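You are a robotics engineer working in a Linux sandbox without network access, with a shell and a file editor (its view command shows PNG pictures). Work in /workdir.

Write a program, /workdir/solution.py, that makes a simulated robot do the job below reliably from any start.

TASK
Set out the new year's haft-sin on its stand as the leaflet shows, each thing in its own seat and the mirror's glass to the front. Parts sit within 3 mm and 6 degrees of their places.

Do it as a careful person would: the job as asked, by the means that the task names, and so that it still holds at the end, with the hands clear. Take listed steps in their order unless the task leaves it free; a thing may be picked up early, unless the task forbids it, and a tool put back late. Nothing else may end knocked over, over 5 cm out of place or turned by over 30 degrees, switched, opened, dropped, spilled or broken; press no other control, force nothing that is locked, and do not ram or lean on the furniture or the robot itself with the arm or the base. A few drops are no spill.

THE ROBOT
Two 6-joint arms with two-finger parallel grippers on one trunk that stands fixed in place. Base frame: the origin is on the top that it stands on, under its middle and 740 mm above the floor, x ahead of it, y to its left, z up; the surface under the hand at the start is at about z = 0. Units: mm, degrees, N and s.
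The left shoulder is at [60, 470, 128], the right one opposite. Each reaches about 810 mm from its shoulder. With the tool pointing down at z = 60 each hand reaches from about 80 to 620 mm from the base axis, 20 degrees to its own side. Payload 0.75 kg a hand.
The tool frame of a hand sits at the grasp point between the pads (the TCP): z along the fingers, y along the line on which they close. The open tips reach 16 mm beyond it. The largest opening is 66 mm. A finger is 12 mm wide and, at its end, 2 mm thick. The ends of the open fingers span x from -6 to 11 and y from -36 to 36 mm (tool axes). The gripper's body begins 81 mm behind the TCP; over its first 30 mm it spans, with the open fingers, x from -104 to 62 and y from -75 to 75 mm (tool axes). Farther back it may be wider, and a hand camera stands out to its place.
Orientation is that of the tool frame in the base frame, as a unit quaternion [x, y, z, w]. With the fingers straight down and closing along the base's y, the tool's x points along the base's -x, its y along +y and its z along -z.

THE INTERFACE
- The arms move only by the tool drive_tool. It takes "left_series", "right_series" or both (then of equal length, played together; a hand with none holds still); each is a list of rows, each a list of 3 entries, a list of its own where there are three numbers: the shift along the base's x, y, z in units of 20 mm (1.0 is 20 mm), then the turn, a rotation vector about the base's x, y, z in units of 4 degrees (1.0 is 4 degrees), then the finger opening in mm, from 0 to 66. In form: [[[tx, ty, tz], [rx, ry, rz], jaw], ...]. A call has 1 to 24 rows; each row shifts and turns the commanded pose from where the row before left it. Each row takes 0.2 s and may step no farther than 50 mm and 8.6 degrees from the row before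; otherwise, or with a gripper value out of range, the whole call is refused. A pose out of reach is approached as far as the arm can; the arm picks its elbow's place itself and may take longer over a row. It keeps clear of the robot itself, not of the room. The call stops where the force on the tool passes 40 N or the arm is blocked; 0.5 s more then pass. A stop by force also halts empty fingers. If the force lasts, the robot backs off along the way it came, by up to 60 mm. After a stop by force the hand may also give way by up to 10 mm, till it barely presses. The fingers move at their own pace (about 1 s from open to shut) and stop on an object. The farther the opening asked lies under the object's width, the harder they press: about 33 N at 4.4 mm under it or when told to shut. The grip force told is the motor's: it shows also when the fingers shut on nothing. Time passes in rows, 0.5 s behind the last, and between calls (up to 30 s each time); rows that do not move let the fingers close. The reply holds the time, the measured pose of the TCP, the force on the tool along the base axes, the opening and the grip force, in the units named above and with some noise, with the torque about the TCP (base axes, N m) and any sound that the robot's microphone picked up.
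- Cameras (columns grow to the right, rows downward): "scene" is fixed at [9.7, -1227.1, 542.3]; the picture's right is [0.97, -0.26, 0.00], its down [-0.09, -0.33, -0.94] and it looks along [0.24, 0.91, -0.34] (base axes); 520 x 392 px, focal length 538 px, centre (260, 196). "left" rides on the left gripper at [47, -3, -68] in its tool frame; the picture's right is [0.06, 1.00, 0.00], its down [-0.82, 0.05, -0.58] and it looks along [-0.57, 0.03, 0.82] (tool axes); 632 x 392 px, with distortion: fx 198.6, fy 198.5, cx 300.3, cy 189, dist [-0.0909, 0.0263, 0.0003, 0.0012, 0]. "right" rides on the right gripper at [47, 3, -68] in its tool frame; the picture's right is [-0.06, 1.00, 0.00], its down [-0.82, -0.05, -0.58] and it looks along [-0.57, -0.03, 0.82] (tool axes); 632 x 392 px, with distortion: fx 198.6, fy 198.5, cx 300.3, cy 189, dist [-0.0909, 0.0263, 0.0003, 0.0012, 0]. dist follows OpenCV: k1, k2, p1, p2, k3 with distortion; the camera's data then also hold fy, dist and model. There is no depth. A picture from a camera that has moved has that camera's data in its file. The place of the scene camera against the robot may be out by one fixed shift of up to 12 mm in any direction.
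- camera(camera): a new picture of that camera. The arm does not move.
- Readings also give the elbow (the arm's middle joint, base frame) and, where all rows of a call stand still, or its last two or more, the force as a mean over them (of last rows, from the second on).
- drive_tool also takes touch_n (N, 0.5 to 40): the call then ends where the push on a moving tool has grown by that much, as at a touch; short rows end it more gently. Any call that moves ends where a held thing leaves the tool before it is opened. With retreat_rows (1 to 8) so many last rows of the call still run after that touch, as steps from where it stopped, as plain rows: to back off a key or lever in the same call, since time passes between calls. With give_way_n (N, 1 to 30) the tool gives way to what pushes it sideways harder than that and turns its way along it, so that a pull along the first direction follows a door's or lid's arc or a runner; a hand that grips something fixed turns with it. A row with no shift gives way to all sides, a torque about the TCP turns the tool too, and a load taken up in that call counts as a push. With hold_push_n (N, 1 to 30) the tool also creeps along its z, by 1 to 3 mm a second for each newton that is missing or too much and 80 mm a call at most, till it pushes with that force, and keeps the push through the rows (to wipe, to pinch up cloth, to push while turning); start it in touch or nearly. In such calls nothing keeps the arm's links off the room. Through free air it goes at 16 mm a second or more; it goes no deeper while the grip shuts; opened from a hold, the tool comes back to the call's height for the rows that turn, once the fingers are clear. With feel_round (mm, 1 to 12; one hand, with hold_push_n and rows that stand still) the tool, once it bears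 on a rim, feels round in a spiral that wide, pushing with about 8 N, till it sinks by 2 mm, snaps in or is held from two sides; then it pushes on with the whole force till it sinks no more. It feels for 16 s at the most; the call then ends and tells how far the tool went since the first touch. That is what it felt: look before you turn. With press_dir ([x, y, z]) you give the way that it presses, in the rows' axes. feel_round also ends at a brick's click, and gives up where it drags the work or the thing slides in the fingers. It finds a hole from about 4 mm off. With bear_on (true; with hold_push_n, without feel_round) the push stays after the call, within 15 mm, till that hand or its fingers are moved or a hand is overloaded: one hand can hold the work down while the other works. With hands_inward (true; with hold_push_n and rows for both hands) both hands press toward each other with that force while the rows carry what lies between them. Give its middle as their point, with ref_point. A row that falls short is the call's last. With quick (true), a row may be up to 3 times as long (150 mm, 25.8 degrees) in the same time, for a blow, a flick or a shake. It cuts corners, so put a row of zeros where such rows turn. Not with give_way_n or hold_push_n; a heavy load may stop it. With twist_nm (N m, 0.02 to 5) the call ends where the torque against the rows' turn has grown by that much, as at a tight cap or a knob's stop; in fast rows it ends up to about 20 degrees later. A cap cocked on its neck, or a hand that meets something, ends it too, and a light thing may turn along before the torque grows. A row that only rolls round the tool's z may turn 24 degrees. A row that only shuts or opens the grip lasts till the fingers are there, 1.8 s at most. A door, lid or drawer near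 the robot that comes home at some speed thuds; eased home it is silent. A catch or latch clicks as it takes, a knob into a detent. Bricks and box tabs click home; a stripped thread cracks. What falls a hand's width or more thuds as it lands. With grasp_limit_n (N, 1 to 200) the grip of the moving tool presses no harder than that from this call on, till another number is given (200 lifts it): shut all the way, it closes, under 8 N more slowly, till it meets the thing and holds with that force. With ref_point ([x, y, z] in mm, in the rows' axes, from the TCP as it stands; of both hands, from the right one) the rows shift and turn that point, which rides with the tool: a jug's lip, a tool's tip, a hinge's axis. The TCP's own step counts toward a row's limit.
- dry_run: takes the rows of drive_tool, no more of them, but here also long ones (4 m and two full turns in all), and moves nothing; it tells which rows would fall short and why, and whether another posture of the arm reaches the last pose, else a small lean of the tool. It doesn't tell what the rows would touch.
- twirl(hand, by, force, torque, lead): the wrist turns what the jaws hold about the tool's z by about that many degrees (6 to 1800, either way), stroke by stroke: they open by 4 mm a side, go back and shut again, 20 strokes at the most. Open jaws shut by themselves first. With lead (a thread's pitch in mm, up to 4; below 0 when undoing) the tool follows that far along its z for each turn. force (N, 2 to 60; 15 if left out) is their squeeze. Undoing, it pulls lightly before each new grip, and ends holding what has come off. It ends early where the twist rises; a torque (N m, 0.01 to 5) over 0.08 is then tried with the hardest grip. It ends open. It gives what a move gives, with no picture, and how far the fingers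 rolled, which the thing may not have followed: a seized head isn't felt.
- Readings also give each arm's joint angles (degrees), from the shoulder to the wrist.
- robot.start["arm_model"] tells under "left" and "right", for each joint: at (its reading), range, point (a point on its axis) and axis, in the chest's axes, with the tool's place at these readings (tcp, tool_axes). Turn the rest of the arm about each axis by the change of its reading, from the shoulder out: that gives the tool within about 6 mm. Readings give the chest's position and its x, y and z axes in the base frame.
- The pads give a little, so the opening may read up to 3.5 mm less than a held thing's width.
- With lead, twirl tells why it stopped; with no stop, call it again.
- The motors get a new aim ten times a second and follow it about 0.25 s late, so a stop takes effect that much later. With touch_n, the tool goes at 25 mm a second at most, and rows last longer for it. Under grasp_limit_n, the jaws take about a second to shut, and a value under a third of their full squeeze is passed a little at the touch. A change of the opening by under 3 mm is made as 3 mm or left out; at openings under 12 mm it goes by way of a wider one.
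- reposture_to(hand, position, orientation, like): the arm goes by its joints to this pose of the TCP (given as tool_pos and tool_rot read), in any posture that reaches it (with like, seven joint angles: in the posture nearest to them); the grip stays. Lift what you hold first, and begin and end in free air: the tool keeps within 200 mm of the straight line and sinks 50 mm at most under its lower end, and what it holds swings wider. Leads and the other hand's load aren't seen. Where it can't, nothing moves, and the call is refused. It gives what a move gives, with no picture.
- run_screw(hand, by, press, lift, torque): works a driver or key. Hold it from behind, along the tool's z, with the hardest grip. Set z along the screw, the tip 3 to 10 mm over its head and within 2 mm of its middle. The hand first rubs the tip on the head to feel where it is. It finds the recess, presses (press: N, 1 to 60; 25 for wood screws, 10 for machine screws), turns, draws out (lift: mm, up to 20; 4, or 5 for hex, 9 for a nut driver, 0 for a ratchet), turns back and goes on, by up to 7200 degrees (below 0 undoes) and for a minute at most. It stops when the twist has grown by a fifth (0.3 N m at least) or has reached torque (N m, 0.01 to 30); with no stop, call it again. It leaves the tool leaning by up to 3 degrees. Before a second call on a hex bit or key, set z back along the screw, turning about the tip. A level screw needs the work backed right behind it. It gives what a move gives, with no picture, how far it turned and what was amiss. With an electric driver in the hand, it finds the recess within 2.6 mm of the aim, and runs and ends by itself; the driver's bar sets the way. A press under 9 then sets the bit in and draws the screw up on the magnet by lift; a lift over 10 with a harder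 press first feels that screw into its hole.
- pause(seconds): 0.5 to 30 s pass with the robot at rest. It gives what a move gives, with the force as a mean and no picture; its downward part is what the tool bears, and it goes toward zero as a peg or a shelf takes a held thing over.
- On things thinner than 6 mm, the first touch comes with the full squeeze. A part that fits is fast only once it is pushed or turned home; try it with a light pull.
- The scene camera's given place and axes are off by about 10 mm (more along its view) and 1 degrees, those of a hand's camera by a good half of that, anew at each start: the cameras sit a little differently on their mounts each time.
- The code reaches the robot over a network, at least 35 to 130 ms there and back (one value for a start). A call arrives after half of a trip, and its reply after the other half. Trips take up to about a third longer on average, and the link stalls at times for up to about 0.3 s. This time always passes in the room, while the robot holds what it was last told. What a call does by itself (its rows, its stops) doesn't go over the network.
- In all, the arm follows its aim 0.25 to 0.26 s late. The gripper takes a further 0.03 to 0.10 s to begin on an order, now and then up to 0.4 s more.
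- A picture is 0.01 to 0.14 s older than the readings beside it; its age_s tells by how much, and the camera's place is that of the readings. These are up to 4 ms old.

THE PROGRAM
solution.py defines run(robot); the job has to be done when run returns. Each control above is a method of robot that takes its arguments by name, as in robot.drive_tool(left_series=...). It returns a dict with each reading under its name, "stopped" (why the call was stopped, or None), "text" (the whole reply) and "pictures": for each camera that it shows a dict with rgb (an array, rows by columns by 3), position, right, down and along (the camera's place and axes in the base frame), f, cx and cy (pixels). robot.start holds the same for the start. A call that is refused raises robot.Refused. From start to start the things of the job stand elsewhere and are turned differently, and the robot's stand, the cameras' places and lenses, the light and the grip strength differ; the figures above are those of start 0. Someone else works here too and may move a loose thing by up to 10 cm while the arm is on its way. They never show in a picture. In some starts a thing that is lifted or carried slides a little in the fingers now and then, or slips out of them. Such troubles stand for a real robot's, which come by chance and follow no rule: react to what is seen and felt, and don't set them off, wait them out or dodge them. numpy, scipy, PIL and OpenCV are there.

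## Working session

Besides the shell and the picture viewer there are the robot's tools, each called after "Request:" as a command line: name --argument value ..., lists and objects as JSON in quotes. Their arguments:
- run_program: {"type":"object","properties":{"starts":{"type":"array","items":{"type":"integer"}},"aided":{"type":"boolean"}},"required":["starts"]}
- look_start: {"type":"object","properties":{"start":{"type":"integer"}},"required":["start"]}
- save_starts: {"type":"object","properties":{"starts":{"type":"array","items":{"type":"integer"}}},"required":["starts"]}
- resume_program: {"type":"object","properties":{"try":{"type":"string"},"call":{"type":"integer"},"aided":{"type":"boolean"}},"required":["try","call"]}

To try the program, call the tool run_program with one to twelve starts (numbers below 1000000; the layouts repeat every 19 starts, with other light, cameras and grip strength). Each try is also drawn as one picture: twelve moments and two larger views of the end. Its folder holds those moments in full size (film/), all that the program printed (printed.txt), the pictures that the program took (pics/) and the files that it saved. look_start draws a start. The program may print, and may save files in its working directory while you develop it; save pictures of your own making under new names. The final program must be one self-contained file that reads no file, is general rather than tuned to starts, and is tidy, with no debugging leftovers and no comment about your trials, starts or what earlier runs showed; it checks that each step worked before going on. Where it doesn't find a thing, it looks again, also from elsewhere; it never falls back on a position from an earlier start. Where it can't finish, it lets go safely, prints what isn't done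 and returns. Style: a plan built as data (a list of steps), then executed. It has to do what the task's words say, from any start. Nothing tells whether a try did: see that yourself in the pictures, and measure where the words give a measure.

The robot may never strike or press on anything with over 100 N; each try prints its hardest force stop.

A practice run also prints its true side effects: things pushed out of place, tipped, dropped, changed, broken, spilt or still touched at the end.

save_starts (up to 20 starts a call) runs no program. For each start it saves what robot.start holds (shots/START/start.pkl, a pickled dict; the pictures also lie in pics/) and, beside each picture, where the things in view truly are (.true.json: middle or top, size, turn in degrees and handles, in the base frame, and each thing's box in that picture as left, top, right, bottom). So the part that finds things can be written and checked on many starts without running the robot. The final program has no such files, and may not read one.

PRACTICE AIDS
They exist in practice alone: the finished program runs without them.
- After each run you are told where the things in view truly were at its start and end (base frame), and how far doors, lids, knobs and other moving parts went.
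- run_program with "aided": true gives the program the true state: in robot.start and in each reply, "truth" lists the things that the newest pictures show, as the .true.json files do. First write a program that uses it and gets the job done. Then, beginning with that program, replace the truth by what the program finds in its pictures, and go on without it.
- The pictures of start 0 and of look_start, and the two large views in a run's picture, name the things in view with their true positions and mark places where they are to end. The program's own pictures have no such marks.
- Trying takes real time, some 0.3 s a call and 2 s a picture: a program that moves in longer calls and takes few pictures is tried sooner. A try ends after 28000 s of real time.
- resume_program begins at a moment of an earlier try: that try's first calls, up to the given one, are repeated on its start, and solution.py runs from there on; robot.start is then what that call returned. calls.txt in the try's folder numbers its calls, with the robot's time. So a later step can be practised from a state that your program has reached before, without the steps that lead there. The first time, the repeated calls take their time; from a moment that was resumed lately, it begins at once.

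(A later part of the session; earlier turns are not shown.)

```bash
cd /workdir; cat src/e_see.py src/f_plan.py
```

```text
# --------------------------------------------------------------- calibration

@dataclass
class Sighting:
    """The stand or the fingers as a view showed them, and how far to trust that."""
    view: View
    seen: np.ndarray
    weight: np.ndarray

    @classmethod
    def of(cls, view, camera, fit, slack):
        doubt = 6 * inverse(fit.information + 1e-4 * np.eye(6)) + np.diag(np.square(np.repeat(slack, 3)))
        return cls(view, inverse(camera) @ fit.pose, np.linalg.cholesky(inverse(doubt)).T)


def sight_fingers(arm, view, span):
    """Finds the fingertips in a view, within a span of where the arm's camera expects them."""
    eye, shape, pose = arm.eye(), finger_shape(view.jaw, FINGERTIP), np.eye(4)
    close = copy.copy(view)
    close.pose = eye
    looks = [(close, view.inside)]
    for reach, spacing, blur in ((span, 2, 2.5), (3, 1, 1)):
        steps = lattice([reach] * 3 + [0] * 3, spacing)
        pose = ranked(looks, shape, pose, nudged(pose, steps), blur)[0]
    fit = fit_edges(looks, shape, pose, [5, 5, 5, 1, 1, 2], (4, 3, 2, 2))
    note('  fingers',arm.side,fit.hits,fit.share,offset(fit.pose,np.eye(4))) #D
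    return Sighting.of(view, eye, fit, (0.8, 0.8)) if fit.share > 0.7 else None


def sight_stand(view, guess, span, things=()):
    """Finds the stand in a view whose direction may be out by some degrees."""
    looks, pose = [(view, view.unhidden((t.kind.shape, t.pose) for t in things))], guess
    for spans, spacings, blur in (([0, 0, 0, span, span, span], 1.2, 3),
                                  ([0, 0, 2 * span, 1.8, 1.8, 1.8], [1, 1, 4, 0.6, 0.6, 0.6], 1.5)):
        steps = nudged(view.pose, lattice(spans, spacings)) @ inverse(view.pose)
        pose = ranked(looks, STAND, pose, steps @ pose, blur)[0]
    fit = fit_edges(looks, STAND, pose, [15, 15, 15, 4, 4, 4], (6, 5, 4, 3, 3, 2, 2))
    note('  stand',fit.hits,fit.share,offset(fit.pose,guess)) #D
    return Sighting.of(view, view.pose, fit, (0.4, 0.08)) if fit.share > 0.6 and fit.hits > 120 else None


def level_pose(x, y, yaw):
    return frame((x, y, 0), turn(Z, yaw))


def yaw_of(pose):
    return np.degrees(np.arctan2(pose[..., 1, 0] - pose[..., 0, 1], pose[..., 0, 0] + pose[..., 1, 1]))


def calibrate(arms, stand, of_stand, of_fingers):
    """Fits the arms' flaws and the stand's pose to the sightings; returns that pose."""
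    def errors(values):
        pose, found = level_pose(*values[:3]), [values[2:3] / 5]
        for arm, flaws in zip(arms, values[3:].reshape(len(arms), -1)):
            found.append(flaws / FLAW_SPREAD)
            eye = arm.eye(flaws)
            for sightings, origin in ((of_stand[arm], pose), (of_fingers[arm], np.eye(4))):
                if sightings:
                    joints = np.array([s.view.joints for s in sightings])
                    tools = arm.tool_at(joints, flaws) if origin is pose else np.eye(4)
                    misses = offset(tools @ eye @ [s.seen for s in sightings], origin)
                    found.append(([s.weight for s in sightings] @ misses[..., None]).ravel())
        return np.concatenate(found)

    values = np.r_[stand[:2, 3], yaw_of(stand), np.ravel([arm.flaws for arm in arms])]
    for loss in ("soft_l1", "cauchy"):
        values = least_squares(errors, values, loss=loss, f_scale=2.5, max_nfev=20).x
    note('calibrated',values[:3],np.percentile(abs(errors(values)),[50,90,100]),'\n',values[3:].reshape(2,-1)) #D
    for arm, flaws in zip(arms, values[3:].reshape(len(arms), -1)):
        arm.flaws = flaws
    return level_pose(*values[:3])


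# ------------------------------------------------------------ finding things

STAND_SIGNS = [("wood", np.vstack([rectangle(-95, 95, -155, 155, 30)[::5], spots((60, 30))])),
               ("not wood", rectangle(-135, 135, -195, 195, 25)[::5])]
AREA_WEIGHT = 0.5  # of a patch of the right colour, against a bit of outline


def resemblance(looks, signs, poses):
    """How well the pictures show the signs' colours for a thing at each pose, from 0 to 1."""
    score = np.ones(len(poses))
    for colour, points in signs:
        world, hits, seen = carry(poses, points), 0, 0.1 * len(points)
        for view, free in looks:
            pixels, rays = view.project(world), world - view.pose[:3, 3]
            weight = lookup(free, pixels) * (rays[..., 2] ** 2 / (rays ** 2).sum(-1)) ** 2
            alike = np.max([view.like(name, pixels) for name in colour.removeprefix("not ").split(" or ")], 0)
            hits += (alike * weight).sum(1)
            seen += weight.sum(1)
        score *= 1 - hits / seen if colour.startswith("not ") else np.sqrt(hits / seen)
    return score


def grid(xs, ys, spacing):
    x, y = np.meshgrid(np.arange(*xs, spacing), np.arange(*ys, spacing))
    return np.c_[x.ravel(), y.ravel(), np.zeros(x.size)]


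def rough_stand(views):
    """The stand's pose as one arm's views show it by its colour, or None."""
    looks = [(view, view.unhidden()) for view in views]
    places = grid((200, 500), (-250, 250), 12)
    poses = frame(places[:, None], turn(Z, np.arange(-16, 17, 4))).reshape(-1, 4, 4)
    score = resemblance(looks, STAND_SIGNS, poses)
    note('rough stand',score.max(),offset(poses[score.argmax()],np.eye(4))) #D
    return poses[score.argmax()] if score.max() > 0.3 else None


def measure(looks, kind, guess, spread, search, hidden=(-np.inf,)):
    """Fits a thing's outline, starting from the best few poses up to `search` from the guess."""
    shape, pivot, fits = sunk(kind.shape, *hidden), Z * kind.hold, []
    spacing = np.repeat([1.7, np.degrees(4 / max(kind.height, kind.radius))], 3)
    for spun in guess @ frame(rotation=turn(Z, kind.spins)):
        poses = ranked(looks, shape, spun, nudged(spun, lattice(search, spacing), pivot), 1.4)
        for _ in range(max(4 // len(kind.spins), 1)):
            if len(poses):
                fits.append(fit_edges(looks, shape, poses[0], spread, (3, 2, 2), spun, pivot))
                poses = poses[length(offset(poses, poses[0], pivot) / spacing, axis=1) > 1.9]
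    return best_of(fits)


def clearest(looks, point, count):
    return sorted(looks, key=lambda look: -clearness(*look, point))[:count]


def area_score(looks, kind, pose):
    return area_scores(looks, kind.shape, pose, pose[None], ORIGIN)[0]


def likely_places(looks, kind, places, count=3):
    """Some places, well apart, where the pictures show a thing's colours."""
    (colours, _), = kind.body
    cores = [ring(0.4 * kind.radius, z, count=4) for z in (kind.radius, kind.height / 2)]
    score = sum(resemblance(looks, [(colours, core)], frame(places)) for core in cores)
    for _ in range(count):
        if score.max(initial=0) > 0.5:
            best = places[score.argmax()]
            score[length(places - best, axis=1) < 45] = 0
            yield best


def hunt(looks, thing, place):
    """The best fit for a round thing that stands or lies near a place, with its colours counted in."""
    kind, guesses = thing.kind, []
    shape, pivot, reach = kind.shape, Z * kind.height / 2, kind.height / 3 + 12

    def fitted(pose, tilt, search):
        fit = measure(looks, kind, pose, [6, 6, 3, tilt, tilt, 6], search)
        return replace(fit, merit=fit.merit + AREA_WEIGHT * area_score(looks, kind, fit.pose))

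    def at_best_height(fit, tilt):
        rays = [view.pose[:3, 3] - carry(fit.pose, pivot) for view, _ in looks]
        poses = [shifted(fit.pose, ray / ray[2] * rise) for ray in rays for rise in range(-16, 41, 8) if rise]
        fits = [fitted(pose, tilt, [3, 3, 3, 0, 0, 0]) for pose in poses if Thing(kind, pose).heights.min() > -4]
        return surest(fit, best_of(fits + [fit]))

    for rest in [*shifted(np.array(kind.rests()), place), thing.pose]:
        near = nudged(rest, lattice([reach, reach, 0, 0, 0, 0], 4))
        rough = near[area_scores(looks, shape, rest, near, pivot).argmax()]
        near = nudged(rough, lattice([5, 5, 3, 0, 0, 0], [1.7, 1.7, 3, 1, 1, 1]))
        guess = ranked(looks, shape, rough, near, 1.6)[0]
        fit = fit_edges(looks, shape, guess, [6, 6, 3, 4, 4, 6], (3, 2, 2), pivot=pivot)
        guesses.append((fit.merit + AREA_WEIGHT * area_score(looks, kind, fit.pose), guess))
    guesses = [pose for _, pose in sorted(guesses, key=lambda guess: -guess[0])]
    standing = fitted(max(guesses, key=lambda pose: pose[2, 2] > 0.99), 1, [3, 3, 3, 0, 0, 0])
    lying = sorted((fitted(pose, 4, [1.5, 1.5, 0, 0, 0, 5]) for pose in guesses[:8]), key=lambda fit: -fit.merit)
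    lying += [fitted(fit.pose, 4, [3, 3, 1.5, 6, 6, 6]) for fit in lying[:2]]
    return surest(at_best_height(standing, 1), at_best_height(best_of(lying), 4))


def candidates(looks, kind, places):
    """(merit, thing) for the likeliest of these places for a kind of thing."""
    colour, points = kind.signs[0]
    middle = [(0, 0, np.mean(points, 0)[2])]
    poses = frame(places[resemblance(looks, [(colour, middle)], frame(places)) > 0.35])
    score = resemblance(looks, kind.signs, poses)
    for _ in range(kind.count + 2):
        if not (score > 0.15).any():
            return
        best = poses[score.argmax()]
        fit = measure(clearest(looks, carry(best, middle[0]), 3), kind, best, [8, 8, 3, 1, 1, 8], [8, 8, 3, 0, 0, 0])
        colours = resemblance(looks, kind.signs, fit.pose[None])[0]
        note('    cand',kind.name,fit.pose[:3,3],score.max(),colours,fit.share,fit.hits) #D
        yield max(score.max(), colours) * fit.share, Thing(kind, fit.pose)
        score[length(poses[:, :3, 3] - best[:3, 3], axis=1) < 30] = 0


def clearness(view, free, point):
    """How well a view shows the surroundings of a point."""
    around = point + ring(25, 0, count=8)
    ray = point - view.pose[:3, 3]
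    return lookup(free, view.project(around)).mean() ** 2 * -ray[2] / length(ray) ** 2


def apart(a, b):
    """Whether two things can both be where they were seen."""
    room = sum(thing.kind.radius if thing.kind.round else 8 for thing in (a, b))
    return length(a.place[:2] - b.place[:2]) > 0.7 * room


def find_things(looks, wanted, places, others):
    """The things of the wanted kinds (named once for each) that the pictures show."""
    found = [each for kind in dict.fromkeys(wanted) for each in candidates(looks, kind, places)]
    wanted, things = list(wanted), []
    for merit, thing in sorted(found, key=lambda each: -each[0]):
        if merit > 0.15 and thing.kind in wanted and all(apart(thing, t) for t in [*things, *others]):
            wanted.remove(thing.kind)
            things.append(thing)
            note('  found',thing.kind.name,thing.place,merit) #D
    return things


# ------------------------------------------------------------- keeping clear

PINCH = np.array([3.9, 0, 12])  # the point of the tool between the fingertips
REACH = 585                     # how far from its shoulder a wrist is taken
CRUISE = 105                    # an empty hand stays this high, over whatever may have been moved
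KNUCKLES = [(0, 33, -36), (0, -33, -36)]
KNUCKLE_ROOM = 172              # the robot keeps these points of a hand nearly so far from its arm's foot
HAND_BALLS = np.array([(x, y, -82, 16) for x in (-11, 11) for y in range(-60, 61, 20)]
                      + [(52, 0, -76, 13), (35, 0, -92, 17), (-80, 0, -116, 29), (-45, 0, -108, 24)]
                      + [(-100, y, z - 116, 9) for y, z, _ in ring(25, 0, count=8)]
                      + [(0, 0, z, 34) for z in (-115, -145, -175, -200)], float)


def slab(pose, half_x, half_y, top, radius=0.0, bottom=-1000.0, at=(0, 0)):
    """An obstacle: an upright block with rounded corners; with no sides left, a post."""
    return (*carry(pose, (*at, 0))[:2], np.radians(yaw_of(pose)), half_x, half_y, radius, bottom, top)


def post(place, radius, top, bottom=-1000.0):
    return slab(frame(place), 0, 0, top, radius, bottom)


def slabs_of(thing):
    kind, pose = thing.kind, thing.pose
    if not kind.round:
        return [slab(pose, 7, half, pose[2, 3] + top) for half, top in ((50, 122), (38, 140), (18, 151))]
    if not thing.toppled:
        return [post(thing.middle, kind.radius, pose[2, 3] + kind.height)]
    middles = carry(pose, np.outer(np.linspace(0.15, 0.85, 5) * kind.height, Z))
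    return [post(middle, kind.radius, thing.heights.max()) for middle in middles]


def load_balls(kind):
    if not kind.round:
        return np.array([(0, y, z, 6) for z, half in zip(range(6, 150, 12), [20, 20] + [44] * 7 + [38, 30, 15])
                         for y in np.linspace(-half, half, 9)])
    return np.array([(*point, 0) for z in np.linspace(0, kind.height, 5) for point in ring(kind.radius, z, count=12)])


def body_balls(arm, joints, jaw, loaded=True):
    """Middles and radii of balls that fill an arm, its hand and its load."""
    cuts = np.array([FINGERTIP[0], FINGERTIP[1], (-45, -24, 26, 5, 30), (-68, -26, 26, 6, 38)])
    along = [np.interp(np.arange(-66, 16, 9), cuts[::-1, 0], column[::-1]) for column in cuts.T]
    fingers = [(x, side * (jaw / 2 + y), z, 0) for z, x0, x1, y0, y1 in zip(*along) for side in (1, -1)
               for x, y in ((x0, y0), (x1, y0), (x0, y1), (x1, y1), ((x0 + x1) / 2, y1))]
    balls = np.vstack([fingers, HAND_BALLS])
    if arm.load and loaded:
        load = load_balls(arm.load.kind)
        balls = np.vstack([balls, np.c_[carry(arm.grip, load[:, :3]), load[:, 3]]])
    tools = arm.tool_at(joints)
    wrist, elbow = carry(tools, -HAND * Z), arm.linkage.elbow(joints)
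    forearm = np.stack([wrist + part * (elbow - wrist) for part in np.linspace(0.12, 1, 8)], -2)
    return (np.concatenate([carry(tools, balls[:, :3]), forearm], -2), np.r_[balls[:, 3], [38] * 8])


def gaps(middles, radii, obstacles):
    """For each obstacle, how near each set of balls comes to it."""
    found = []
    for x, y, yaw, half_x, half_y, radius, bottom, top in obstacles:
        dx, dy, z = middles[..., 0] - x, middles[..., 1] - y, middles[..., 2]
        beside = np.hypot((abs(dx * np.cos(yaw) + dy * np.sin(yaw)) - half_x).clip(0),
                          (abs(dy * np.cos(yaw) - dx * np.sin(yaw)) - half_y).clip(0)) - radius
        above = np.maximum(z - top, bottom - z)
        gap = np.hypot(beside.clip(0), above.clip(0)) + np.maximum(beside, above).clip(None, 0)
        found.append((gap - radii).min(1))
    return np.array(found)


def clearance(middles, radii, obstacles):
    return gaps(middles, radii, obstacles).min(0)


def allowed(joints):
    return ((joints > JOINT_LOW) & (joints < JOINT_HIGH)).all(-1)


def strain(arm, poses):
    """How awkward tool poses are for an arm; infinite where it can't take them."""
    joints = arm.joints_for(poses)
    stretch = length(carry(poses, -HAND * Z) - arm.linkage.shoulder, axis=-1)
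    knuckles = carry(arm.linkage.forward(joints), KNUCKLES) - arm.linkage.shoulder * (1, 1, 0.12)
    cramp = KNUCKLE_ROOM - length(knuckles, axis=-1).min(-1)
    excesses = [(stretch - 510) / 35, cramp / 5, abs(joints[..., 3]) / 45, abs(joints[..., 5]) / 110,
                (45 - joints[..., 4]) / 15, (joints[..., 2] - 150) / 15]
    return np.where(allowed(joints), (np.clip(excesses, 0, None) ** 2).sum(0), np.inf)


def swing(arm, start, end, parts):
    """Poses between two, with the wrist going round the shoulder and the hand's slope kept."""
    def split(pose):
        wrist = carry(pose, -HAND * Z) - arm.linkage.shoulder
        bearing = np.degrees(np.arctan2(wrist[1], wrist[0]))
        heading = np.degrees(np.arctan2(-pose[0, 1], pose[1, 1]))
        values = [bearing, length(wrist[:2]), wrist[2], (heading - bearing + 180) % 360 - 180]
        return np.array(values), turn(Z, -heading) @ pose[:3, :3]

    (a, slope_a), (b, slope_b) = split(start), split(end)
    bearing, out, up, heading = (a + np.outer(parts, b - a)).T
    rotation = turn(Z, bearing + heading) @ from_rotvec(np.outer(parts, to_rotvec(slope_b @ slope_a.T))) @ slope_a
    wrist = arm.linkage.shoulder + turn(Z, bearing)[..., 0] * out[:, None] + np.outer(up, Z)
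    return frame(wrist + HAND * rotation[..., 2], rotation)


def extent(arm, start, end):
    """The length of a swing, with a degree counted as 4 mm."""
    poses = swing(arm, start, end, np.linspace(0, 1, 5))
    return length(offset(poses[1:], poses[:-1]) * np.repeat([1, 4], 3), axis=1).sum()


def raised(arm, pose, level):
    """The pose lifted to a level, as far as the arm's reach and joints let it."""
    pose = shifted(pose, Z * max(level - pose[2, 3], 0))
    wrist = carry(pose, -HAND * Z) - arm.linkage.shoulder
    out = length(wrist[:2])
    excess = max(out - np.sqrt(max(REACH ** 2 - wrist[2] ** 2, 0)), 0)
    joints = arm.joints_for(shifted(pose, -excess * wrist * [1, 1, 0] / out))
    return arm.tool_at(joints.clip(JOINT_LOW + 1, JOINT_HIGH - 1))


def routes(arm, start, goal):
    """Ways from start to goal as lists of poses: up and over first, then round about."""
    levels = np.arange(max(min(start[2, 3], goal[2, 3]), 0 if arm.load else CRUISE), 340, 22)
    ends = [(raised(arm, start, level), raised(arm, goal, level)) for level in levels]
    for out, back in ends:
        yield [start, out, back, goal]
    for detour in (50, 100, 160):
        for (out, back), part in itertools.product(ends[::2], (0.5, 0.8, 0.2)):
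            for aside in ring(detour, 0, count=8):
                yield [start, out, shifted(swing(arm, out, back, [part])[0], aside), back, goal]


def plan_route(arm, goal, obstacles, jaw, room=16):
    """The first route that leaves room all the way (less only near its ends), else the roomiest."""
    ends = np.array([arm.tool, goal])
    at_ends = clearance(*body_balls(arm, arm.joints_for(ends), jaw), obstacles)
    best, best_spare = None, -np.inf
    for route in routes(arm, *ends):
        poses = np.vstack([swing(arm, a, b, np.linspace(0, 1, int(extent(arm, a, b) / 10) + 2)[1:])
                           for a, b in zip(route, route[1:])])
        away = length(poses[:, None, :2, 3] - ends[:, :2, 3], axis=2)
        joints = arm.joints_for(poses)
        if not allowed(joints[length(poses[:, :3, 3] - ends[0, :3, 3], axis=1) > 30]).all():
            continue
        wanted = np.minimum((at_ends - 1 + 0.2 * away).min(1), room)
        spare = (clearance(*body_balls(arm, joints, jaw), obstacles) - wanted).min()
        if spare > best_spare:
            best, best_spare = route, spare
        if spare >= 0:
            break
    note('  route',arm.side,best_spare,at_ends,*[p[:3,3].round() for p in best or []]) #D
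    if best_spare < -0.6 * room:
        raise NoWay(f"the {arm.side} arm has no clear way")
    return best


def follow(arm, route, pace):
    """Drives a route at about `pace` mm to a row, easing in and out of each leg."""
    path = []
    for a, b in zip(route, route[1:]):
        size = extent(arm, a, b)
        if size > 1:
            rows = int(size / pace + np.sqrt(size) / 4) + 2
            parts = np.r_[np.linspace(0, 1, rows + 1)[1:], 1]
            path.extend(arm.joints_for(swing(arm, a, b, (parts + (1 - np.cos(np.pi * parts)) / 2) / 2)))
    if path:
        arm.steer(path[:-1])


def viewpoints(arm, target, distances, obstacles, ahead=9, room=22):
    """Clear tool poses whose camera has a point `ahead` degrees off the fingers' way, with their strain."""
    toward = target - arm.linkage.shoulder
    bearing = np.degrees(np.arctan2(toward[1], toward[0]))
    heading, lean, distance = np.array(list(itertools.product(range(-75, 76, 15), range(-10, 41, 10), distances))).T
    rotation = pointing(bearing + heading, lean)
    camera = target - pointing(bearing + heading, lean + ahead)[..., 2] * distance[:, None]
    poses = frame(camera - rotation @ arm.mount[:3, 3], rotation)
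    cost = strain(arm, poses)
    good = (cost < 6) & (clearance(*body_balls(arm, arm.joints_for(poses), OPEN), obstacles) > room)
    return poses[good], cost[good]


def varied(arm, poses, cost, count):
    """Some of the poses: the easiest, and then those that differ most from the ones chosen."""
    chosen, joints = list(np.argsort(cost)[:1]), arm.joints_for(poses) * [3, 2, 1, 1.5, 1.5, 0.5]
    while 0 < len(chosen) < min(count, len(poses)):
        unlike = length(joints[:, None] - joints[chosen], axis=2).min(1)
        chosen.append(np.argmax(unlike / (1 + 0.1 * cost)))
    return poses[chosen]
```

```bash
cd /workdir; cat src/g_work.py
```

```text
# ------------------------------------------------------------- the workplace

# Where the left hand looks the table over from: x, y, heading and lean; the right one mirrors it.
SURVEY = [(330, 400, 0, -5), (200, 330, -20, -20), (170, 200, -30, -15), (260, 130, 0, -10),
          (360, 110, -10, 5), (430, 150, 10, 10), (440, 330, -20, 8), (420, 470, 10, 5),
          (300, 480, 30, -5)]
OTHER_TOURS = [(20, 45), (-35, -30)]  # the shifts of that round when it has to be made again
TABLE = ((20, 570), (-640, 640))
# What stays behind where some things stood: half depth, half width, top and corner radius.
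HOLDERS = {CANDLE: (0, 0, 23, 14), MIRROR: (17, 37, 23), RED_EGG: (0, 0, 12, 18), BLUE_EGG: (0, 0, 12, 18)}


class Workplace:
    """The two arms, and what they have seen of the table."""

    def __init__(self, robot):
        self.arms = [Arm(robot, side) for side in ("left", "right")]
        self.stand, self.things, self.holders, self.surveyed = level_pose(336, 0, 0), [], [], False
        self.vanished = []  # things that are somewhere round where they were last known
        Rec.job=self #D

    def other(self, arm):
        return self.arms[arm is self.arms[0]]

    def nearest(self, place):
        """The arms, the one on the side of a place first."""
        return sorted(self.arms, key=lambda arm: length(arm.linkage.shoulder - place))

    def fixtures(self, floor):
        """The stand, the furniture and the robot's own trunk, as obstacles; the table comes first."""
        stand = self.stand
        found = [slab(stand, 2000, 2000, floor if self.surveyed else 175),
                 slab(stand, 108, 168, BOARD_TOP), slab(stand, 32, 168, STEP_TOP, at=(76, 0)),
                 post((-10, 0, 0), 60, 50), post((-10, 0, 0), 45, 1000)]
        found += [slab(stand, 0, 0, 40, 20, at=(0, side * CUP_Y)) for side in (1, -1)]
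        found += [slab(np.eye(4), 200, 2000, top, at=(200 + x, 0)) for x, top in ((583, 90), (610, 170), (655, 500))]
        for each in self.arms:
            found += [post(each.linkage.shoulder, 100, 25), post(each.linkage.shoulder, 72, 165)]
        return found + self.holders

    def clutter(self, *without, floor=TRAY_TOP):
        """The fixtures and all things but some, as obstacles."""
        return self.fixtures(floor) + [s for thing in self.things if thing not in without for s in slabs_of(thing)]

    def obstacles(self, arm):
        """All that an arm has to keep clear of, the other arm included."""
        other = self.other(arm)
        middles, radii = body_balls(other, other.joints, other.jaw)
        unseen = [post(t.middle, 130, STEP_TOP + t.kind.height) for t in self.vanished if t.kind in self.missing()]
        return self.clutter(arm.load) + unseen + [
            post(middle, radius + 8, middle[2] + radius + 8, middle[2] - radius - 8)
            for number, (middle, radius) in enumerate(zip(middles, radii)) if radius > 0 or number % 9 == 0]

    def travel(self, arm, goal):
        arm.anchor()
        route = plan_route(arm, goal, self.obstacles(arm), max(arm.opening, arm.jaw))
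        follow(arm, route, 22 if arm.load else 32)
        arm.anchor()

    def aside(self, arm):
        return frame((280, 450 * np.sign(arm.linkage.shoulder[1]), 260), pointing(0, 0))

    def park(self, arm):
        if length(arm.tool[:3, 3] - self.aside(arm)[:3, 3]) > 40:
            self.travel(arm, self.aside(arm))

    def tour(self, arm, shift=(0, 0)):
        """Pictures of an arm's half of the table."""
        side, views, arm.jaw = np.sign(arm.linkage.shoulder[1]), [], OPEN
        self.park(self.other(arm))
        for x, y, heading, lean in SURVEY:
            self.travel(arm, frame((x + shift[0], side * (y + shift[1]), 255), pointing(side * heading, lean)))
            views.append(arm.look())
        return views

    def visit(self, place, distances, count):
        """Brings one hand after the other to some viewpoints on a place, and yields it at each."""
        for arm in self.nearest(place):
            self.park(self.other(arm))
            arm.jaw = OPEN
            for pose in varied(arm, *viewpoints(arm, place, distances, self.obstacles(arm)), count):
                with suppress(NoWay):
                    self.travel(arm, pose)
                    yield arm

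    def study_stand(self, arm):
        """Pictures of an arm's half of the table and of the stand, and the stand's rough pose."""
        views = []
        for shift in [(0, 0)] + OTHER_TOURS:
            views += self.tour(arm, shift)
            if (stand := rough_stand(views)) is not None:
                break
        else:
            raise Trouble("the stand isn't to be seen")
        poses = varied(arm, *viewpoints(arm, carry(stand, BOARD_TOP * Z), (250, 300), self.obstacles(arm)), 8)
        for pose, jaw in zip(sorted(poses, key=lambda p: arm.joints_for(p)[5]), itertools.cycle((45, 25, OPEN))):
            arm.jaw = jaw
            self.travel(arm, pose)
            views.append(arm.look())
        arm.jaw = OPEN
        return views, stand

    def survey(self):
        """Calibrates both arms on the stand, and finds the things."""
        for arm in self.arms:
            arm.reposture(self.aside(arm))
        views, guesses = {}, {}
        of_stand, of_fingers = {arm: [] for arm in self.arms}, {arm: [] for arm in self.arms}
        for arm in self.arms:
            views[arm], guesses[arm] = self.study_stand(arm)
        self.stand = guesses[self.arms[0]]
        for finger_span, stand_span in ((12, 9), (0, 2)):
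            for arm in self.arms:
                of_fingers[arm] = [s for view in views[arm][-6:] if (s := sight_fingers(arm, view, finger_span))]
            calibrate(self.arms, self.stand, of_stand, of_fingers)
            for arm in self.arms:
                located = [arm.locate(view) for view in views[arm]]
                guess = self.stand if of_stand[arm] else guesses[arm]
                near = [view for view in located if clearness(view, view.unhidden(), guess[:3, 3]) > 0]
                of_stand[arm] = [s for view in near if (s := sight_stand(view, guess, stand_span))]
            self.stand = calibrate(self.arms, self.stand, of_stand, of_fingers)
        note('sightings',[(len(of_stand[a]),len(of_fingers[a])) for a in self.arms]) #D
        if not all(len(of_stand[arm]) > 2 and of_fingers[arm] for arm in self.arms):
            raise Trouble("the arms can't be calibrated")
        self.take_stock([arm.locate(view) for arm in self.arms for view in views[arm]])
        self.search_table()
        self.holders = [slab(t.pose, *HOLDERS[t.kind]) for t in self.things if t.kind in HOLDERS]
        self.surveyed = True

    def floor(self, xs, ys):
        """Places on the table, the tray and the stand."""
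        places = grid(xs, ys, 4)
        on_step = carry(inverse(self.stand), places)[:, 0] > 44
        places[:, 2] = np.where(self.on_stand(places), np.where(on_step, STEP_TOP, BOARD_TOP), TRAY_TOP / 2)
        return places

    def on_stand(self, places):
        return (abs(carry(inverse(self.stand), places)[..., :2]) < (112, 172)).all(-1)

    def missing(self):
        """The kinds of things that aren't known, once for each thing."""
        return [kind for kind in KINDS for _ in range(kind.count - sum(t.kind is kind for t in self.things))]

    def take_stock(self, views):
        """Takes up the missing things that these views show."""
        places = self.floor(*TABLE)
        looks = [(view, view.unhidden()) for view in views]
        self.things += find_things(looks, self.missing(), places[~self.on_stand(places)], self.things)

    def search_table(self):
        """Looks the table over again, from other places, while something is missing."""
        for shift in OTHER_TOURS:
            if self.missing():
                views = [view for arm in self.arms for view in self.tour(arm, shift)]
                self.take_stock(views)
                for kind in self.missing():
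                    thing = Thing(kind, self.stand)
                    self.things += [thing] * self.spot(thing, views, 700)

    def unhidden(self, view, thing=None, pose=None):
        """A look at a thing (at another pose, maybe) or at the stand: the view, and its uncovered pixels."""
        eye, bodies, distance = view.pose[:3, 3], [], np.inf
        if thing:
            middle = carry(thing.pose if pose is None else pose, Z * thing.kind.height / 2)
            distance = length(middle - eye)
            if not self.on_stand(middle) and self.on_stand(np.linspace(eye, middle)).any():
                bodies.append((STAND, self.stand))
        bodies += [(t.kind.shape, t.pose) for t in self.things if t is not thing and length(t.middle - eye) < distance]
        bodies += [(finger_shape(arm.opening, part), arm.tool) for arm in self.arms for part in FINGER_PARTS
                   if length(arm.tool - view.tool) > 50]
        return view, view.unhidden(bodies)

    def spot(self, thing, views, span=150):
        """Seeks a thing round where it was, however it lies; tells whether the views show it."""
        kind, others = thing.kind, [t for t in self.things if t is not thing]
        looks = [(view, view.unhidden((t.kind.shape, t.pose) for t in others)) for view in views]
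        places = self.floor(*[np.clip((at - span, at + span), *ends) for at, ends in zip(thing.middle, TABLE)])
        found = [] if kind.round else [(0, t.pose) for t in find_things(looks, [kind], places, others)]
        for place in likely_places(looks, kind, places, 3 * kind.round):
            near = [self.unhidden(view, thing, frame(place)) for view, _ in clearest(looks, place + Z * kind.radius, 2)]
            fit = hunt(near, thing, place)
            colours = area_score(near, kind, fit.pose)
            note('  hunt',kind.name,int(fit.merit),fit.share,fit.hits,colours,carry(fit.pose,Z*kind.height/2),fit.pose[:3,2],truth(kind,fit.pose)) #D
            if fit.hits > 20 and fit.share > 0.5 and colours > 0 and all(apart(Thing(kind, fit.pose), t) for t in others):
                found.append((fit.merit, fit.pose))
        thing.pose = max(found, key=lambda each: each[0], default=(0, thing.pose))[1]
        return bool(found)

    def find_again(self, thing):
        """Looks for a thing from one place after another; it counts as missing till it is seen."""
        self.things.remove(thing)
        self.vanished.append(thing)
        views, place = [], thing.middle * (1, 1, 0) + Z * thing.kind.height / 2
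        for arm in self.visit(place, (200, 250), 3):
            views.append(arm.look())
            if len(views) > 1 and self.spot(thing, views):
                self.vanished.remove(thing)
                self.things.append(thing)
                return
```

```bash
cd /workdir; cat src/h_hand.py
```

```text
# ------------------------------------------------------------------ handling

class Moved(Trouble):
    """A thing isn't where the hand went to take it."""


@dataclass
class Seat:
    """Where a thing is to stand."""
    pose: np.ndarray
    depth: float = 0    # how far its foot is then under a rim
    snug: bool = False  # whether that rim fits the foot closely
    base: Thing = None  # the thing that it stands in

    @property
    def hidden(self):
        """Up to what height the seat hides a thing, and through how wide a mouth that part shows."""
        return self.depth + 2, 23 if self.base and not self.snug else 0

    @property
    def play(self):
        """How far off its place a thing may be let go, where the seat doesn't guide it."""
        return 1.6 if self.depth else 8


LEANS = np.arange(-20, 56, 5)
TOPPLED_LEANS = np.r_[-140:-20:10, 30:141:10]
SPINS = frame(rotation=turn(Z, np.arange(0, 360, 10)))


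def grips(kind, seat):
    """The ways to take a thing from a seat, as its poses in the tool's axes, and what each costs."""
    toppled = Thing(kind, seat.pose).toppled
    leans = TOPPLED_LEANS if toppled else LEANS
    ways = list(itertools.product([0] if kind.round else [90, -90], leans, [kind.hold]))
    ways += [(0, lean, hold) for lean in leans for hold in kind.holds if 60 <= abs(lean) <= 120]
    heading, lean, hold = np.array(ways).T
    tools = frame(np.outer(hold, Z), pointing(heading, lean)) @ frame(-PINCH)
    rise = drop_for(inverse(tools), seat)
    grip = inverse(shifted(tools, np.outer(rise, Z)))
    cost = (lean / 18) ** 2 * (not toppled) + (kind.hold - hold) / 10 + rise
    return grip, np.where(fouls(kind, grip), np.inf, cost)


def fouls(kind, grip):
    """For each grip, whether a wider part of the thing comes between the fingers."""
    x, y, z = np.moveaxis(carry(grip, kind.points), -1, 0)
    tip, root = np.array(FINGERTIP)
    _, x0, x1, inner, _ = np.moveaxis(tip + (root - tip) * ((z - tip[0]) / (root[0] - tip[0]))[..., None], -1, 0)
    return ((z < tip[0] + 1) & (x > x0 - 1) & (x < x1 + 1) & (abs(y) > kind.width / 2 + inner + 1)).any(-1)


def drop_for(grip, seat):
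    """How far above its seat a thing is let go, so that the fingertips stay over the rim."""
    z, x0, x1, _, _ = FINGERTIP[0]
    tips = carry(inverse(grip), [(x0, 0, z), (x1, 0, z)])
    return (seat.depth + 1.5 - tips[..., 2].min(-1)).clip(0)


def upright(pose, pivot=ORIGIN):
    return nudged(pose, np.r_[ORIGIN, to_rotvec(righting(pose[:3, 2]))], pivot)


def settled(thing):
    """A thing's pose, upright unless it was seen to lean clearly."""
    leaning = angle_between(thing.pose[:3, 2], Z) > 5
    return thing.pose if leaning else upright(thing.pose, Z * thing.kind.hold)


def turned_like(seat, pose, kind):
    """The seat's pose for a thing, with a round one keeping the way that it is turned."""
    if not kind.round:
        return seat
    return frame(seat[:3, 3], righting(pose[:3, 2], seat[:3, 2]) @ pose[:3, :3])


def hover(thing, tool):
    """How far above a pose that grips a thing the open hand is clear of it."""
    return thing.heights.max() - carry(tool, PINCH)[2] + 32


def stances(arm, kind, pose, grip, obstacles):
    """For each grip, the best tool pose that holds a thing at a pose, and what it costs."""
    tools = pose[..., None, :, :] @ (SPINS if kind.round else SPINS[:1]) @ inverse(grip)[:, None]
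    cost = np.maximum(strain(arm, tools), strain(arm, shifted(tools, Z * 45)) - 2)
    near = cost < 25
    if near.any():
        balls = body_balls(arm, arm.joints_for(tools[near]), min(kind.width + 12, OPEN), loaded=False)
        gap = gaps(*balls, obstacles)
        cost[near] += np.where(gap.min(0) > 1, (((14 - gap) / 5).clip(0) ** 2).sum(0), np.inf)
    cost[~near] = np.inf
    return tools[np.arange(len(grip)), cost.argmin(1)], cost.min(1)


class Handler(Workplace):
    """Picks things up and puts them down, going by the hands' cameras."""

    def __init__(self, robot):
        super().__init__(robot)
        self.lost = []

    def whereabouts(self, thing):
        """The seat that a thing is now in; that may be down in another thing."""
        for other in self.things:
            x, y, z = thing.place - other.place
            if np.hypot(x, y) < 12 and z > 5 and not thing.toppled:
                return Seat(settled(thing), other.heights.max() - thing.place[2], base=other)
        return Seat(settled(thing))

    def stances_at(self, arm, thing, seat, grip):
        poses = shifted(seat.pose, np.outer(drop_for(grip, seat), Z))
        floor = min(TRAY_TOP, Thing(thing.kind, seat.pose).heights.min() - 1.5)
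        return stances(arm, thing.kind, poses, grip, self.clutter(thing, seat.base, floor=floor))

    def stance(self, arm, thing, seat, grip):
        tools, cost = self.stances_at(arm, thing, seat, grip[None])
        note('  stance',cost,arm.joints_for(tools[0])) #D
        if np.isinf(cost[0]):
            raise NoWay(f"the {arm.side} hand has no room for the {thing.kind.name}")
        return tools[0]

    def look_by_stand(self, arm):
        """Takes a picture, and corrects the arm's pose by where it shows the stand."""
        arm.correction = np.eye(4)
        view = arm.look()
        fit = fit_edges([self.unhidden(view)], STAND, self.stand, [3, 3, 3, 0.5, 0.5, 0.5], (5, 4, 3, 2, 2))
        note('  drift',fit.share,fit.hits,offset(fit.pose,self.stand)) #D
        if fit.share > 0.5:
            arm.correction = self.stand @ inverse(fit.pose)
        return arm.locate(view)

    def watch(self, view, thing, search, edge_on=False):
        """Measures a loose thing anew; it is a Trouble if it isn't there."""
        kind, looks = thing.kind, [self.unhidden(view, thing)]
        if thing.toppled and search > 5:
            self.spot(thing, [view], 25)
        tilt = 4 if thing.toppled else 0.3
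        if edge_on:
            fit = measure(looks, kind, settled(thing), [8, 0.05, 0.05, 0.01, 0.3, 1], [search, 0, 0, 0, 0, 1.5])
        else:
            fit = measure(looks, kind, settled(thing), [8, 8, 2, tilt, tilt, 4], [search, search, 3, 0, 0, 0])
            fit = surest(fit, measure(looks, kind, fit.pose, [4] * 6, [1.5, 1.5, 0, 5, 5, 0]))
        if thing.toppled or edge_on:
            colours = area_score(looks, kind, fit.pose)
        else:
            colours = resemblance(looks, kind.signs, fit.pose[None])[0]
        note('  watch',kind.name,fit.share,fit.hits,colours,offset(fit.pose,thing.pose,Z*kind.hold),fit.pose[:3,3],truth(kind,fit.pose)) #D
        there = fit.hits >= 20 and fit.share > (0.4 if colours > 0.3 else 0.65)
        if not there or fit.share < 0.72 and kind.round:
            if self.spot(thing, [view], 100):
                there &= length(offset(thing.pose, fit.pose, Z * kind.hold)[:2]) < 5
                there &= angle_between(thing.pose[:3, 2], fit.pose[:3, 2]) < 20
            elif not there:
                self.lost.append(thing)
        if not there:
            raise Moved(f"the {kind.name} isn't where it was")
        thing.pose = fit.pose

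    def watch_neighbours(self, view, thing):
        """Finds the things round one that have been moved since they were seen."""
        for other in self.things:
            if other is not thing and length(other.place - thing.place) < 160 and not self.on_stand(other.place):
                look = self.unhidden(view, other)
                if clearness(*look, other.middle) > 0.002 and resemblance([look], other.kind.signs, other.pose[None]) < 0.1:
                    note('  neighbour',other.kind.name,other.place,truth(other.kind,other.pose)) #D
                    self.spot(other, [view])

    def watch_load(self, arm, views, hidden=(-np.inf,)):
        """Measures how a thing lies in the hand, where it may have slid; a flat one takes a second camera."""
        thing, kind, tool = arm.load, arm.load.kind, arm.tool
        thing.pose = tool @ arm.grip
        if not kind.round and len(views) == 1:
            return
        looks = [(copy.copy(view), self.unhidden(view, thing)[1]) for view in views]
        for view, _ in looks:
            view.pose = inverse(tool) @ view.pose
        fit = measure(looks, kind, arm.first_grip, [1.5, 0.7, 1.5, 0.6, 0.8, 0.6], [3, 0, 3, 0, 0, 0], hidden)
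        slid = measure(looks, kind, arm.grip, [6, 1, 6, 4, 8, 2], [8, 0, 8, 5, 12, 0], hidden)
        note('  load',fit.share,fit.hits,'%.0f/%.0f'%(fit.merit,slid.merit),offset(surest(fit,slid).pose,arm.grip,Z*kind.hold),carry(surest(fit,slid).pose,Z*kind.hold),truth(kind,tool@fit.pose)) #D
        if surest(fit, slid) is slid and slid.share > 0.6:
            fit, arm.first_grip = slid, slid.pose
        if fit.share > 0.3:
            arm.grip, thing.pose = fit.pose, tool @ fit.pose
        elif hidden[0] < 0:
            raise Trouble(f"the {kind.name} can't be made out in the {arm.side} hand")

    def face(self, arm, target):
        """Brings an empty hand to where it sees a point from the front; tells whether it got there."""
        arm.jaw = OPEN
        poses, cost = viewpoints(arm, target, (160, 190, 220, 260), self.obstacles(arm), ahead=26, room=28)
        sight = target - carry(poses, arm.mount[:3, 3])
        distance = length(sight, axis=1)
        cost += 12 * length(sight / distance[:, None] - (0.8, 0, -0.6), axis=1) + distance / 40
        for pose in poses[np.argsort(cost)[:3]]:
            with suppress(NoWay):
                self.travel(arm, pose)
                return True
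        return False

    def pick(self, arm, thing, grip):
        kind = thing.kind
        self.park(self.other(arm))
        arm.correction = np.eye(4)
        if not kind.round and self.face(arm, thing.middle):
            self.watch(arm.look(), thing, 10)
        arm.jaw = min(kind.width + (13 if thing.toppled else 22), OPEN)
        tool = self.stance(arm, thing, self.whereabouts(thing), grip)
        self.travel(arm, shifted(tool, Z * hover(thing, tool)))
        for rise, search in ((hover(thing, tool) - 18, 10), (0, 3)):
            view = arm.look()
            self.watch(view, thing, search, edge_on=not kind.round)
            if rise:
                self.watch_neighbours(view, thing)
                self.stance(arm, thing, self.whereabouts(thing), grip)
            tool = turned_like(settled(thing), tool @ grip, kind) @ inverse(grip)
            if length(offset(tool, arm.tool)[3:]) > 16:
                raise Moved(f"the {kind.name} lies otherwise than it seemed")
            for _ in range(3):
                arm.glide(shifted(tool, Z * rise))
                miss = offset(shifted(tool, Z * rise), arm.tool, PINCH)
                note('  glide',miss) #D
                if length(miss[:2]) < 1.6 and abs(miss[2]) < 1.8 + rise / 6:
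                    break
        if thing.home is None or kind.stands and not self.on_stand(thing.place):
            thing.home = settled(thing)
        arm.set_jaw(0, grasp_limit_n=kind.squeeze)
        note('  shut',arm.opening,Rec.last[arm.side+'_finger_force']) #D
        if not -9 < arm.opening - kind.width < 4:
            self.lost.append(thing)
            raise Trouble(f"the {kind.name} wasn't gripped")
        arm.load, arm.grip, arm.clamped = thing, inverse(arm.tool) @ thing.pose, arm.opening
        arm.grip[1, 3] -= carry(arm.grip, Z * kind.hold)[1]
        arm.first_grip = arm.grip
        arm.glide(shifted(arm.tool, Z * 38), pace=6)
        self.watch_load(arm, [arm.look()])

    def sight(self, arm, watchers, seat, hidden=(-np.inf,)):
        """Measures the load and its seat in the same pictures; returns the pose that the load is to have."""
        by_stand = self.on_stand(seat.pose[:3, 3])
        views = [self.look_by_stand(each) if by_stand else each.look() for each in watchers]
        self.watch_load(arm, views, hidden)
        goal, base = seat.pose, seat.base
        if base:
            looks = [self.unhidden(view, base) for view in views]
            fit = measure(looks, base.kind, base.pose, [1, 1, 0.3, 0.2, 0.2, 1], [0] * 6, [SEAT_DEPTH])
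            note('  base',fit.share,fit.hits,offset(fit.pose,base.pose)) #D
            goal = upright(fit.pose @ inverse(base.pose) @ goal)
        return turned_like(goal, arm.load.pose, arm.load.kind)

    def aim(self, arm, watchers, seat):
        """Brings the load's foot just above its seat; returns the height that it is to come down to."""
        for rounds in range(3):
            goal = shifted(self.sight(arm, watchers, seat), Z * drop_for(arm.grip, seat))
            entry, foot = shifted(goal, Z * (seat.depth - 2) * seat.snug), arm.grip[:3, 3]
            miss = entry[:2, 3] - arm.landing(arm.joints, foot, entry[2, 3])
            note('  aim',miss,'up',arm.load.place[2]-entry[2,3],'tilt',angle_between(arm.load.pose[:3,2],goal[:3,2]),'drop',drop_for(arm.grip,seat)) #D
            if rounds and length(miss) < 0.3 * seat.play + 0.2 * rounds:
                break
            arm.line_up(entry @ inverse(arm.grip), foot, 9, 0.3 * seat.play)
        return goal[2, 3]

    def press_home(self, arm, watchers, seat, bottom):
        """Lowers the load till it is stopped; tells whether it is then down in its seat."""
        foot, drop, rim = arm.grip[:3, 3], drop_for(arm.grip, seat), bottom + seat.depth
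        caught = seat.snug and arm.lower(foot, rim - 6.5) > rim - 3
        if not caught:
            height = arm.lower(foot, bottom if drop else bottom - 3)
            if height > bottom + 1.2:
                height = arm.lower(foot, bottom if drop else height - 5)
            caught = seat.snug and height > bottom + 3.5
        if caught:
            note('  caught',arm.load.place[2]-bottom) #D
            arm.feel_round()
        height = arm.load.place[2]
        miss = carry(inverse(self.sight(arm, watchers, seat, seat.hidden)), arm.load.place) - Z * drop
        note('  down',height-bottom,'seen',miss,'tilt',angle_between(arm.load.pose[:3,2],Z)) #D
        return miss[2] < 3.5 and length(miss[:2]) < (5 if seat.snug else seat.play)

    def put(self, arm, seat):
        """Sets the load into a seat and lets go; returns the arms whose cameras are on it."""
        thing, kind = arm.load, arm.load.kind
        above = seat.depth + 24 - drop_for(arm.grip, seat)
        self.travel(arm, shifted(self.stance(arm, thing, seat, arm.grip), Z * above))
        watchers = [arm]
        if not kind.round and self.face(self.other(arm), seat.pose[:3, 3] + Z * 60):
            watchers.append(self.other(arm))
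        for _ in range(4):
            bottom = self.aim(arm, watchers, seat)
            if self.press_home(arm, watchers, seat, bottom):
                break
            arm.glide(shifted(arm.tool, Z * (bottom + seat.depth * seat.snug + 12 - thing.place[2])), free=False)
            arm.anchor()
        else:
            raise Trouble(f"the {kind.name} doesn't go into its seat")
        self.let_go(arm)
        thing.pose = turned_like(seat.pose, thing.pose, kind)
        return watchers

    def let_go(self, arm):
        """Takes the pressure off, opens the fingers and lifts the hand clear."""
        thing, arm.load = arm.load, None
        arm.steer(arm.joints, still=1)
        arm.set_jaw(thing.kind.width + 10)
        arm.glide(shifted(arm.tool, Z * hover(thing, arm.tool)))

    def unload(self, arm):
        """Lowers the load till it touches something, and lets go."""
        with suppress(Trouble):
            arm.send([shifted(arm.command, -Z * (arm.load.heights.min() + 6))], touch_n=8)
        self.let_go(arm)

    def sits(self, views, thing, seat):
        """Whether these views show a thing in its seat."""
        kind, looks = thing.kind, [self.unhidden(view, thing) for view in views]
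        guess = turned_like(seat.pose, thing.pose, kind)
        fit = measure(looks, kind, guess, [1, 1, 0.7, 0.7, 0.7, 3], [1.5, 1.5, 0, 0, 0, 0], seat.hidden)
        free = measure(looks, kind, guess, [5, 5, 5, 8, 8, 3], [3, 3, 5, 5, 5, 0], seat.hidden)
        note('  check',fit.share,fit.hits,'%.0f/%.0f'%(fit.merit,free.merit),offset(fit.pose,guess,Z*kind.height/2),offset(free.pose,guess,Z*kind.height/2),truth(kind,fit.pose)) #D
        fit = surest(fit, free)
        miss = offset(fit.pose, turned_like(seat.pose, fit.pose, kind), Z * kind.height / 2)
        if fit.share < 0.4 or fit.hits < 12:
            return False
        thing.pose = fit.pose
        return length(miss[:2]) < (2.7 if seat.snug else 2.1) and abs(miss[2]) < 3.2 and length(miss[3:]) < 4.5

    def check(self, watchers, thing, seat):
        """Whether a thing sits in its seat; in doubt, it is looked at from other places too."""
        views = [self.look_by_stand(arm) for arm in watchers]
        if views and self.sits(views, thing, seat):
            return True
        for arm in itertools.islice(self.visit(seat.pose[:3, 3] + Z * thing.kind.height / 2, (130, 160, 200), 2), 2):
            views.append(self.look_by_stand(arm))
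            if self.sits(views, thing, seat):
                return True
        return False
```

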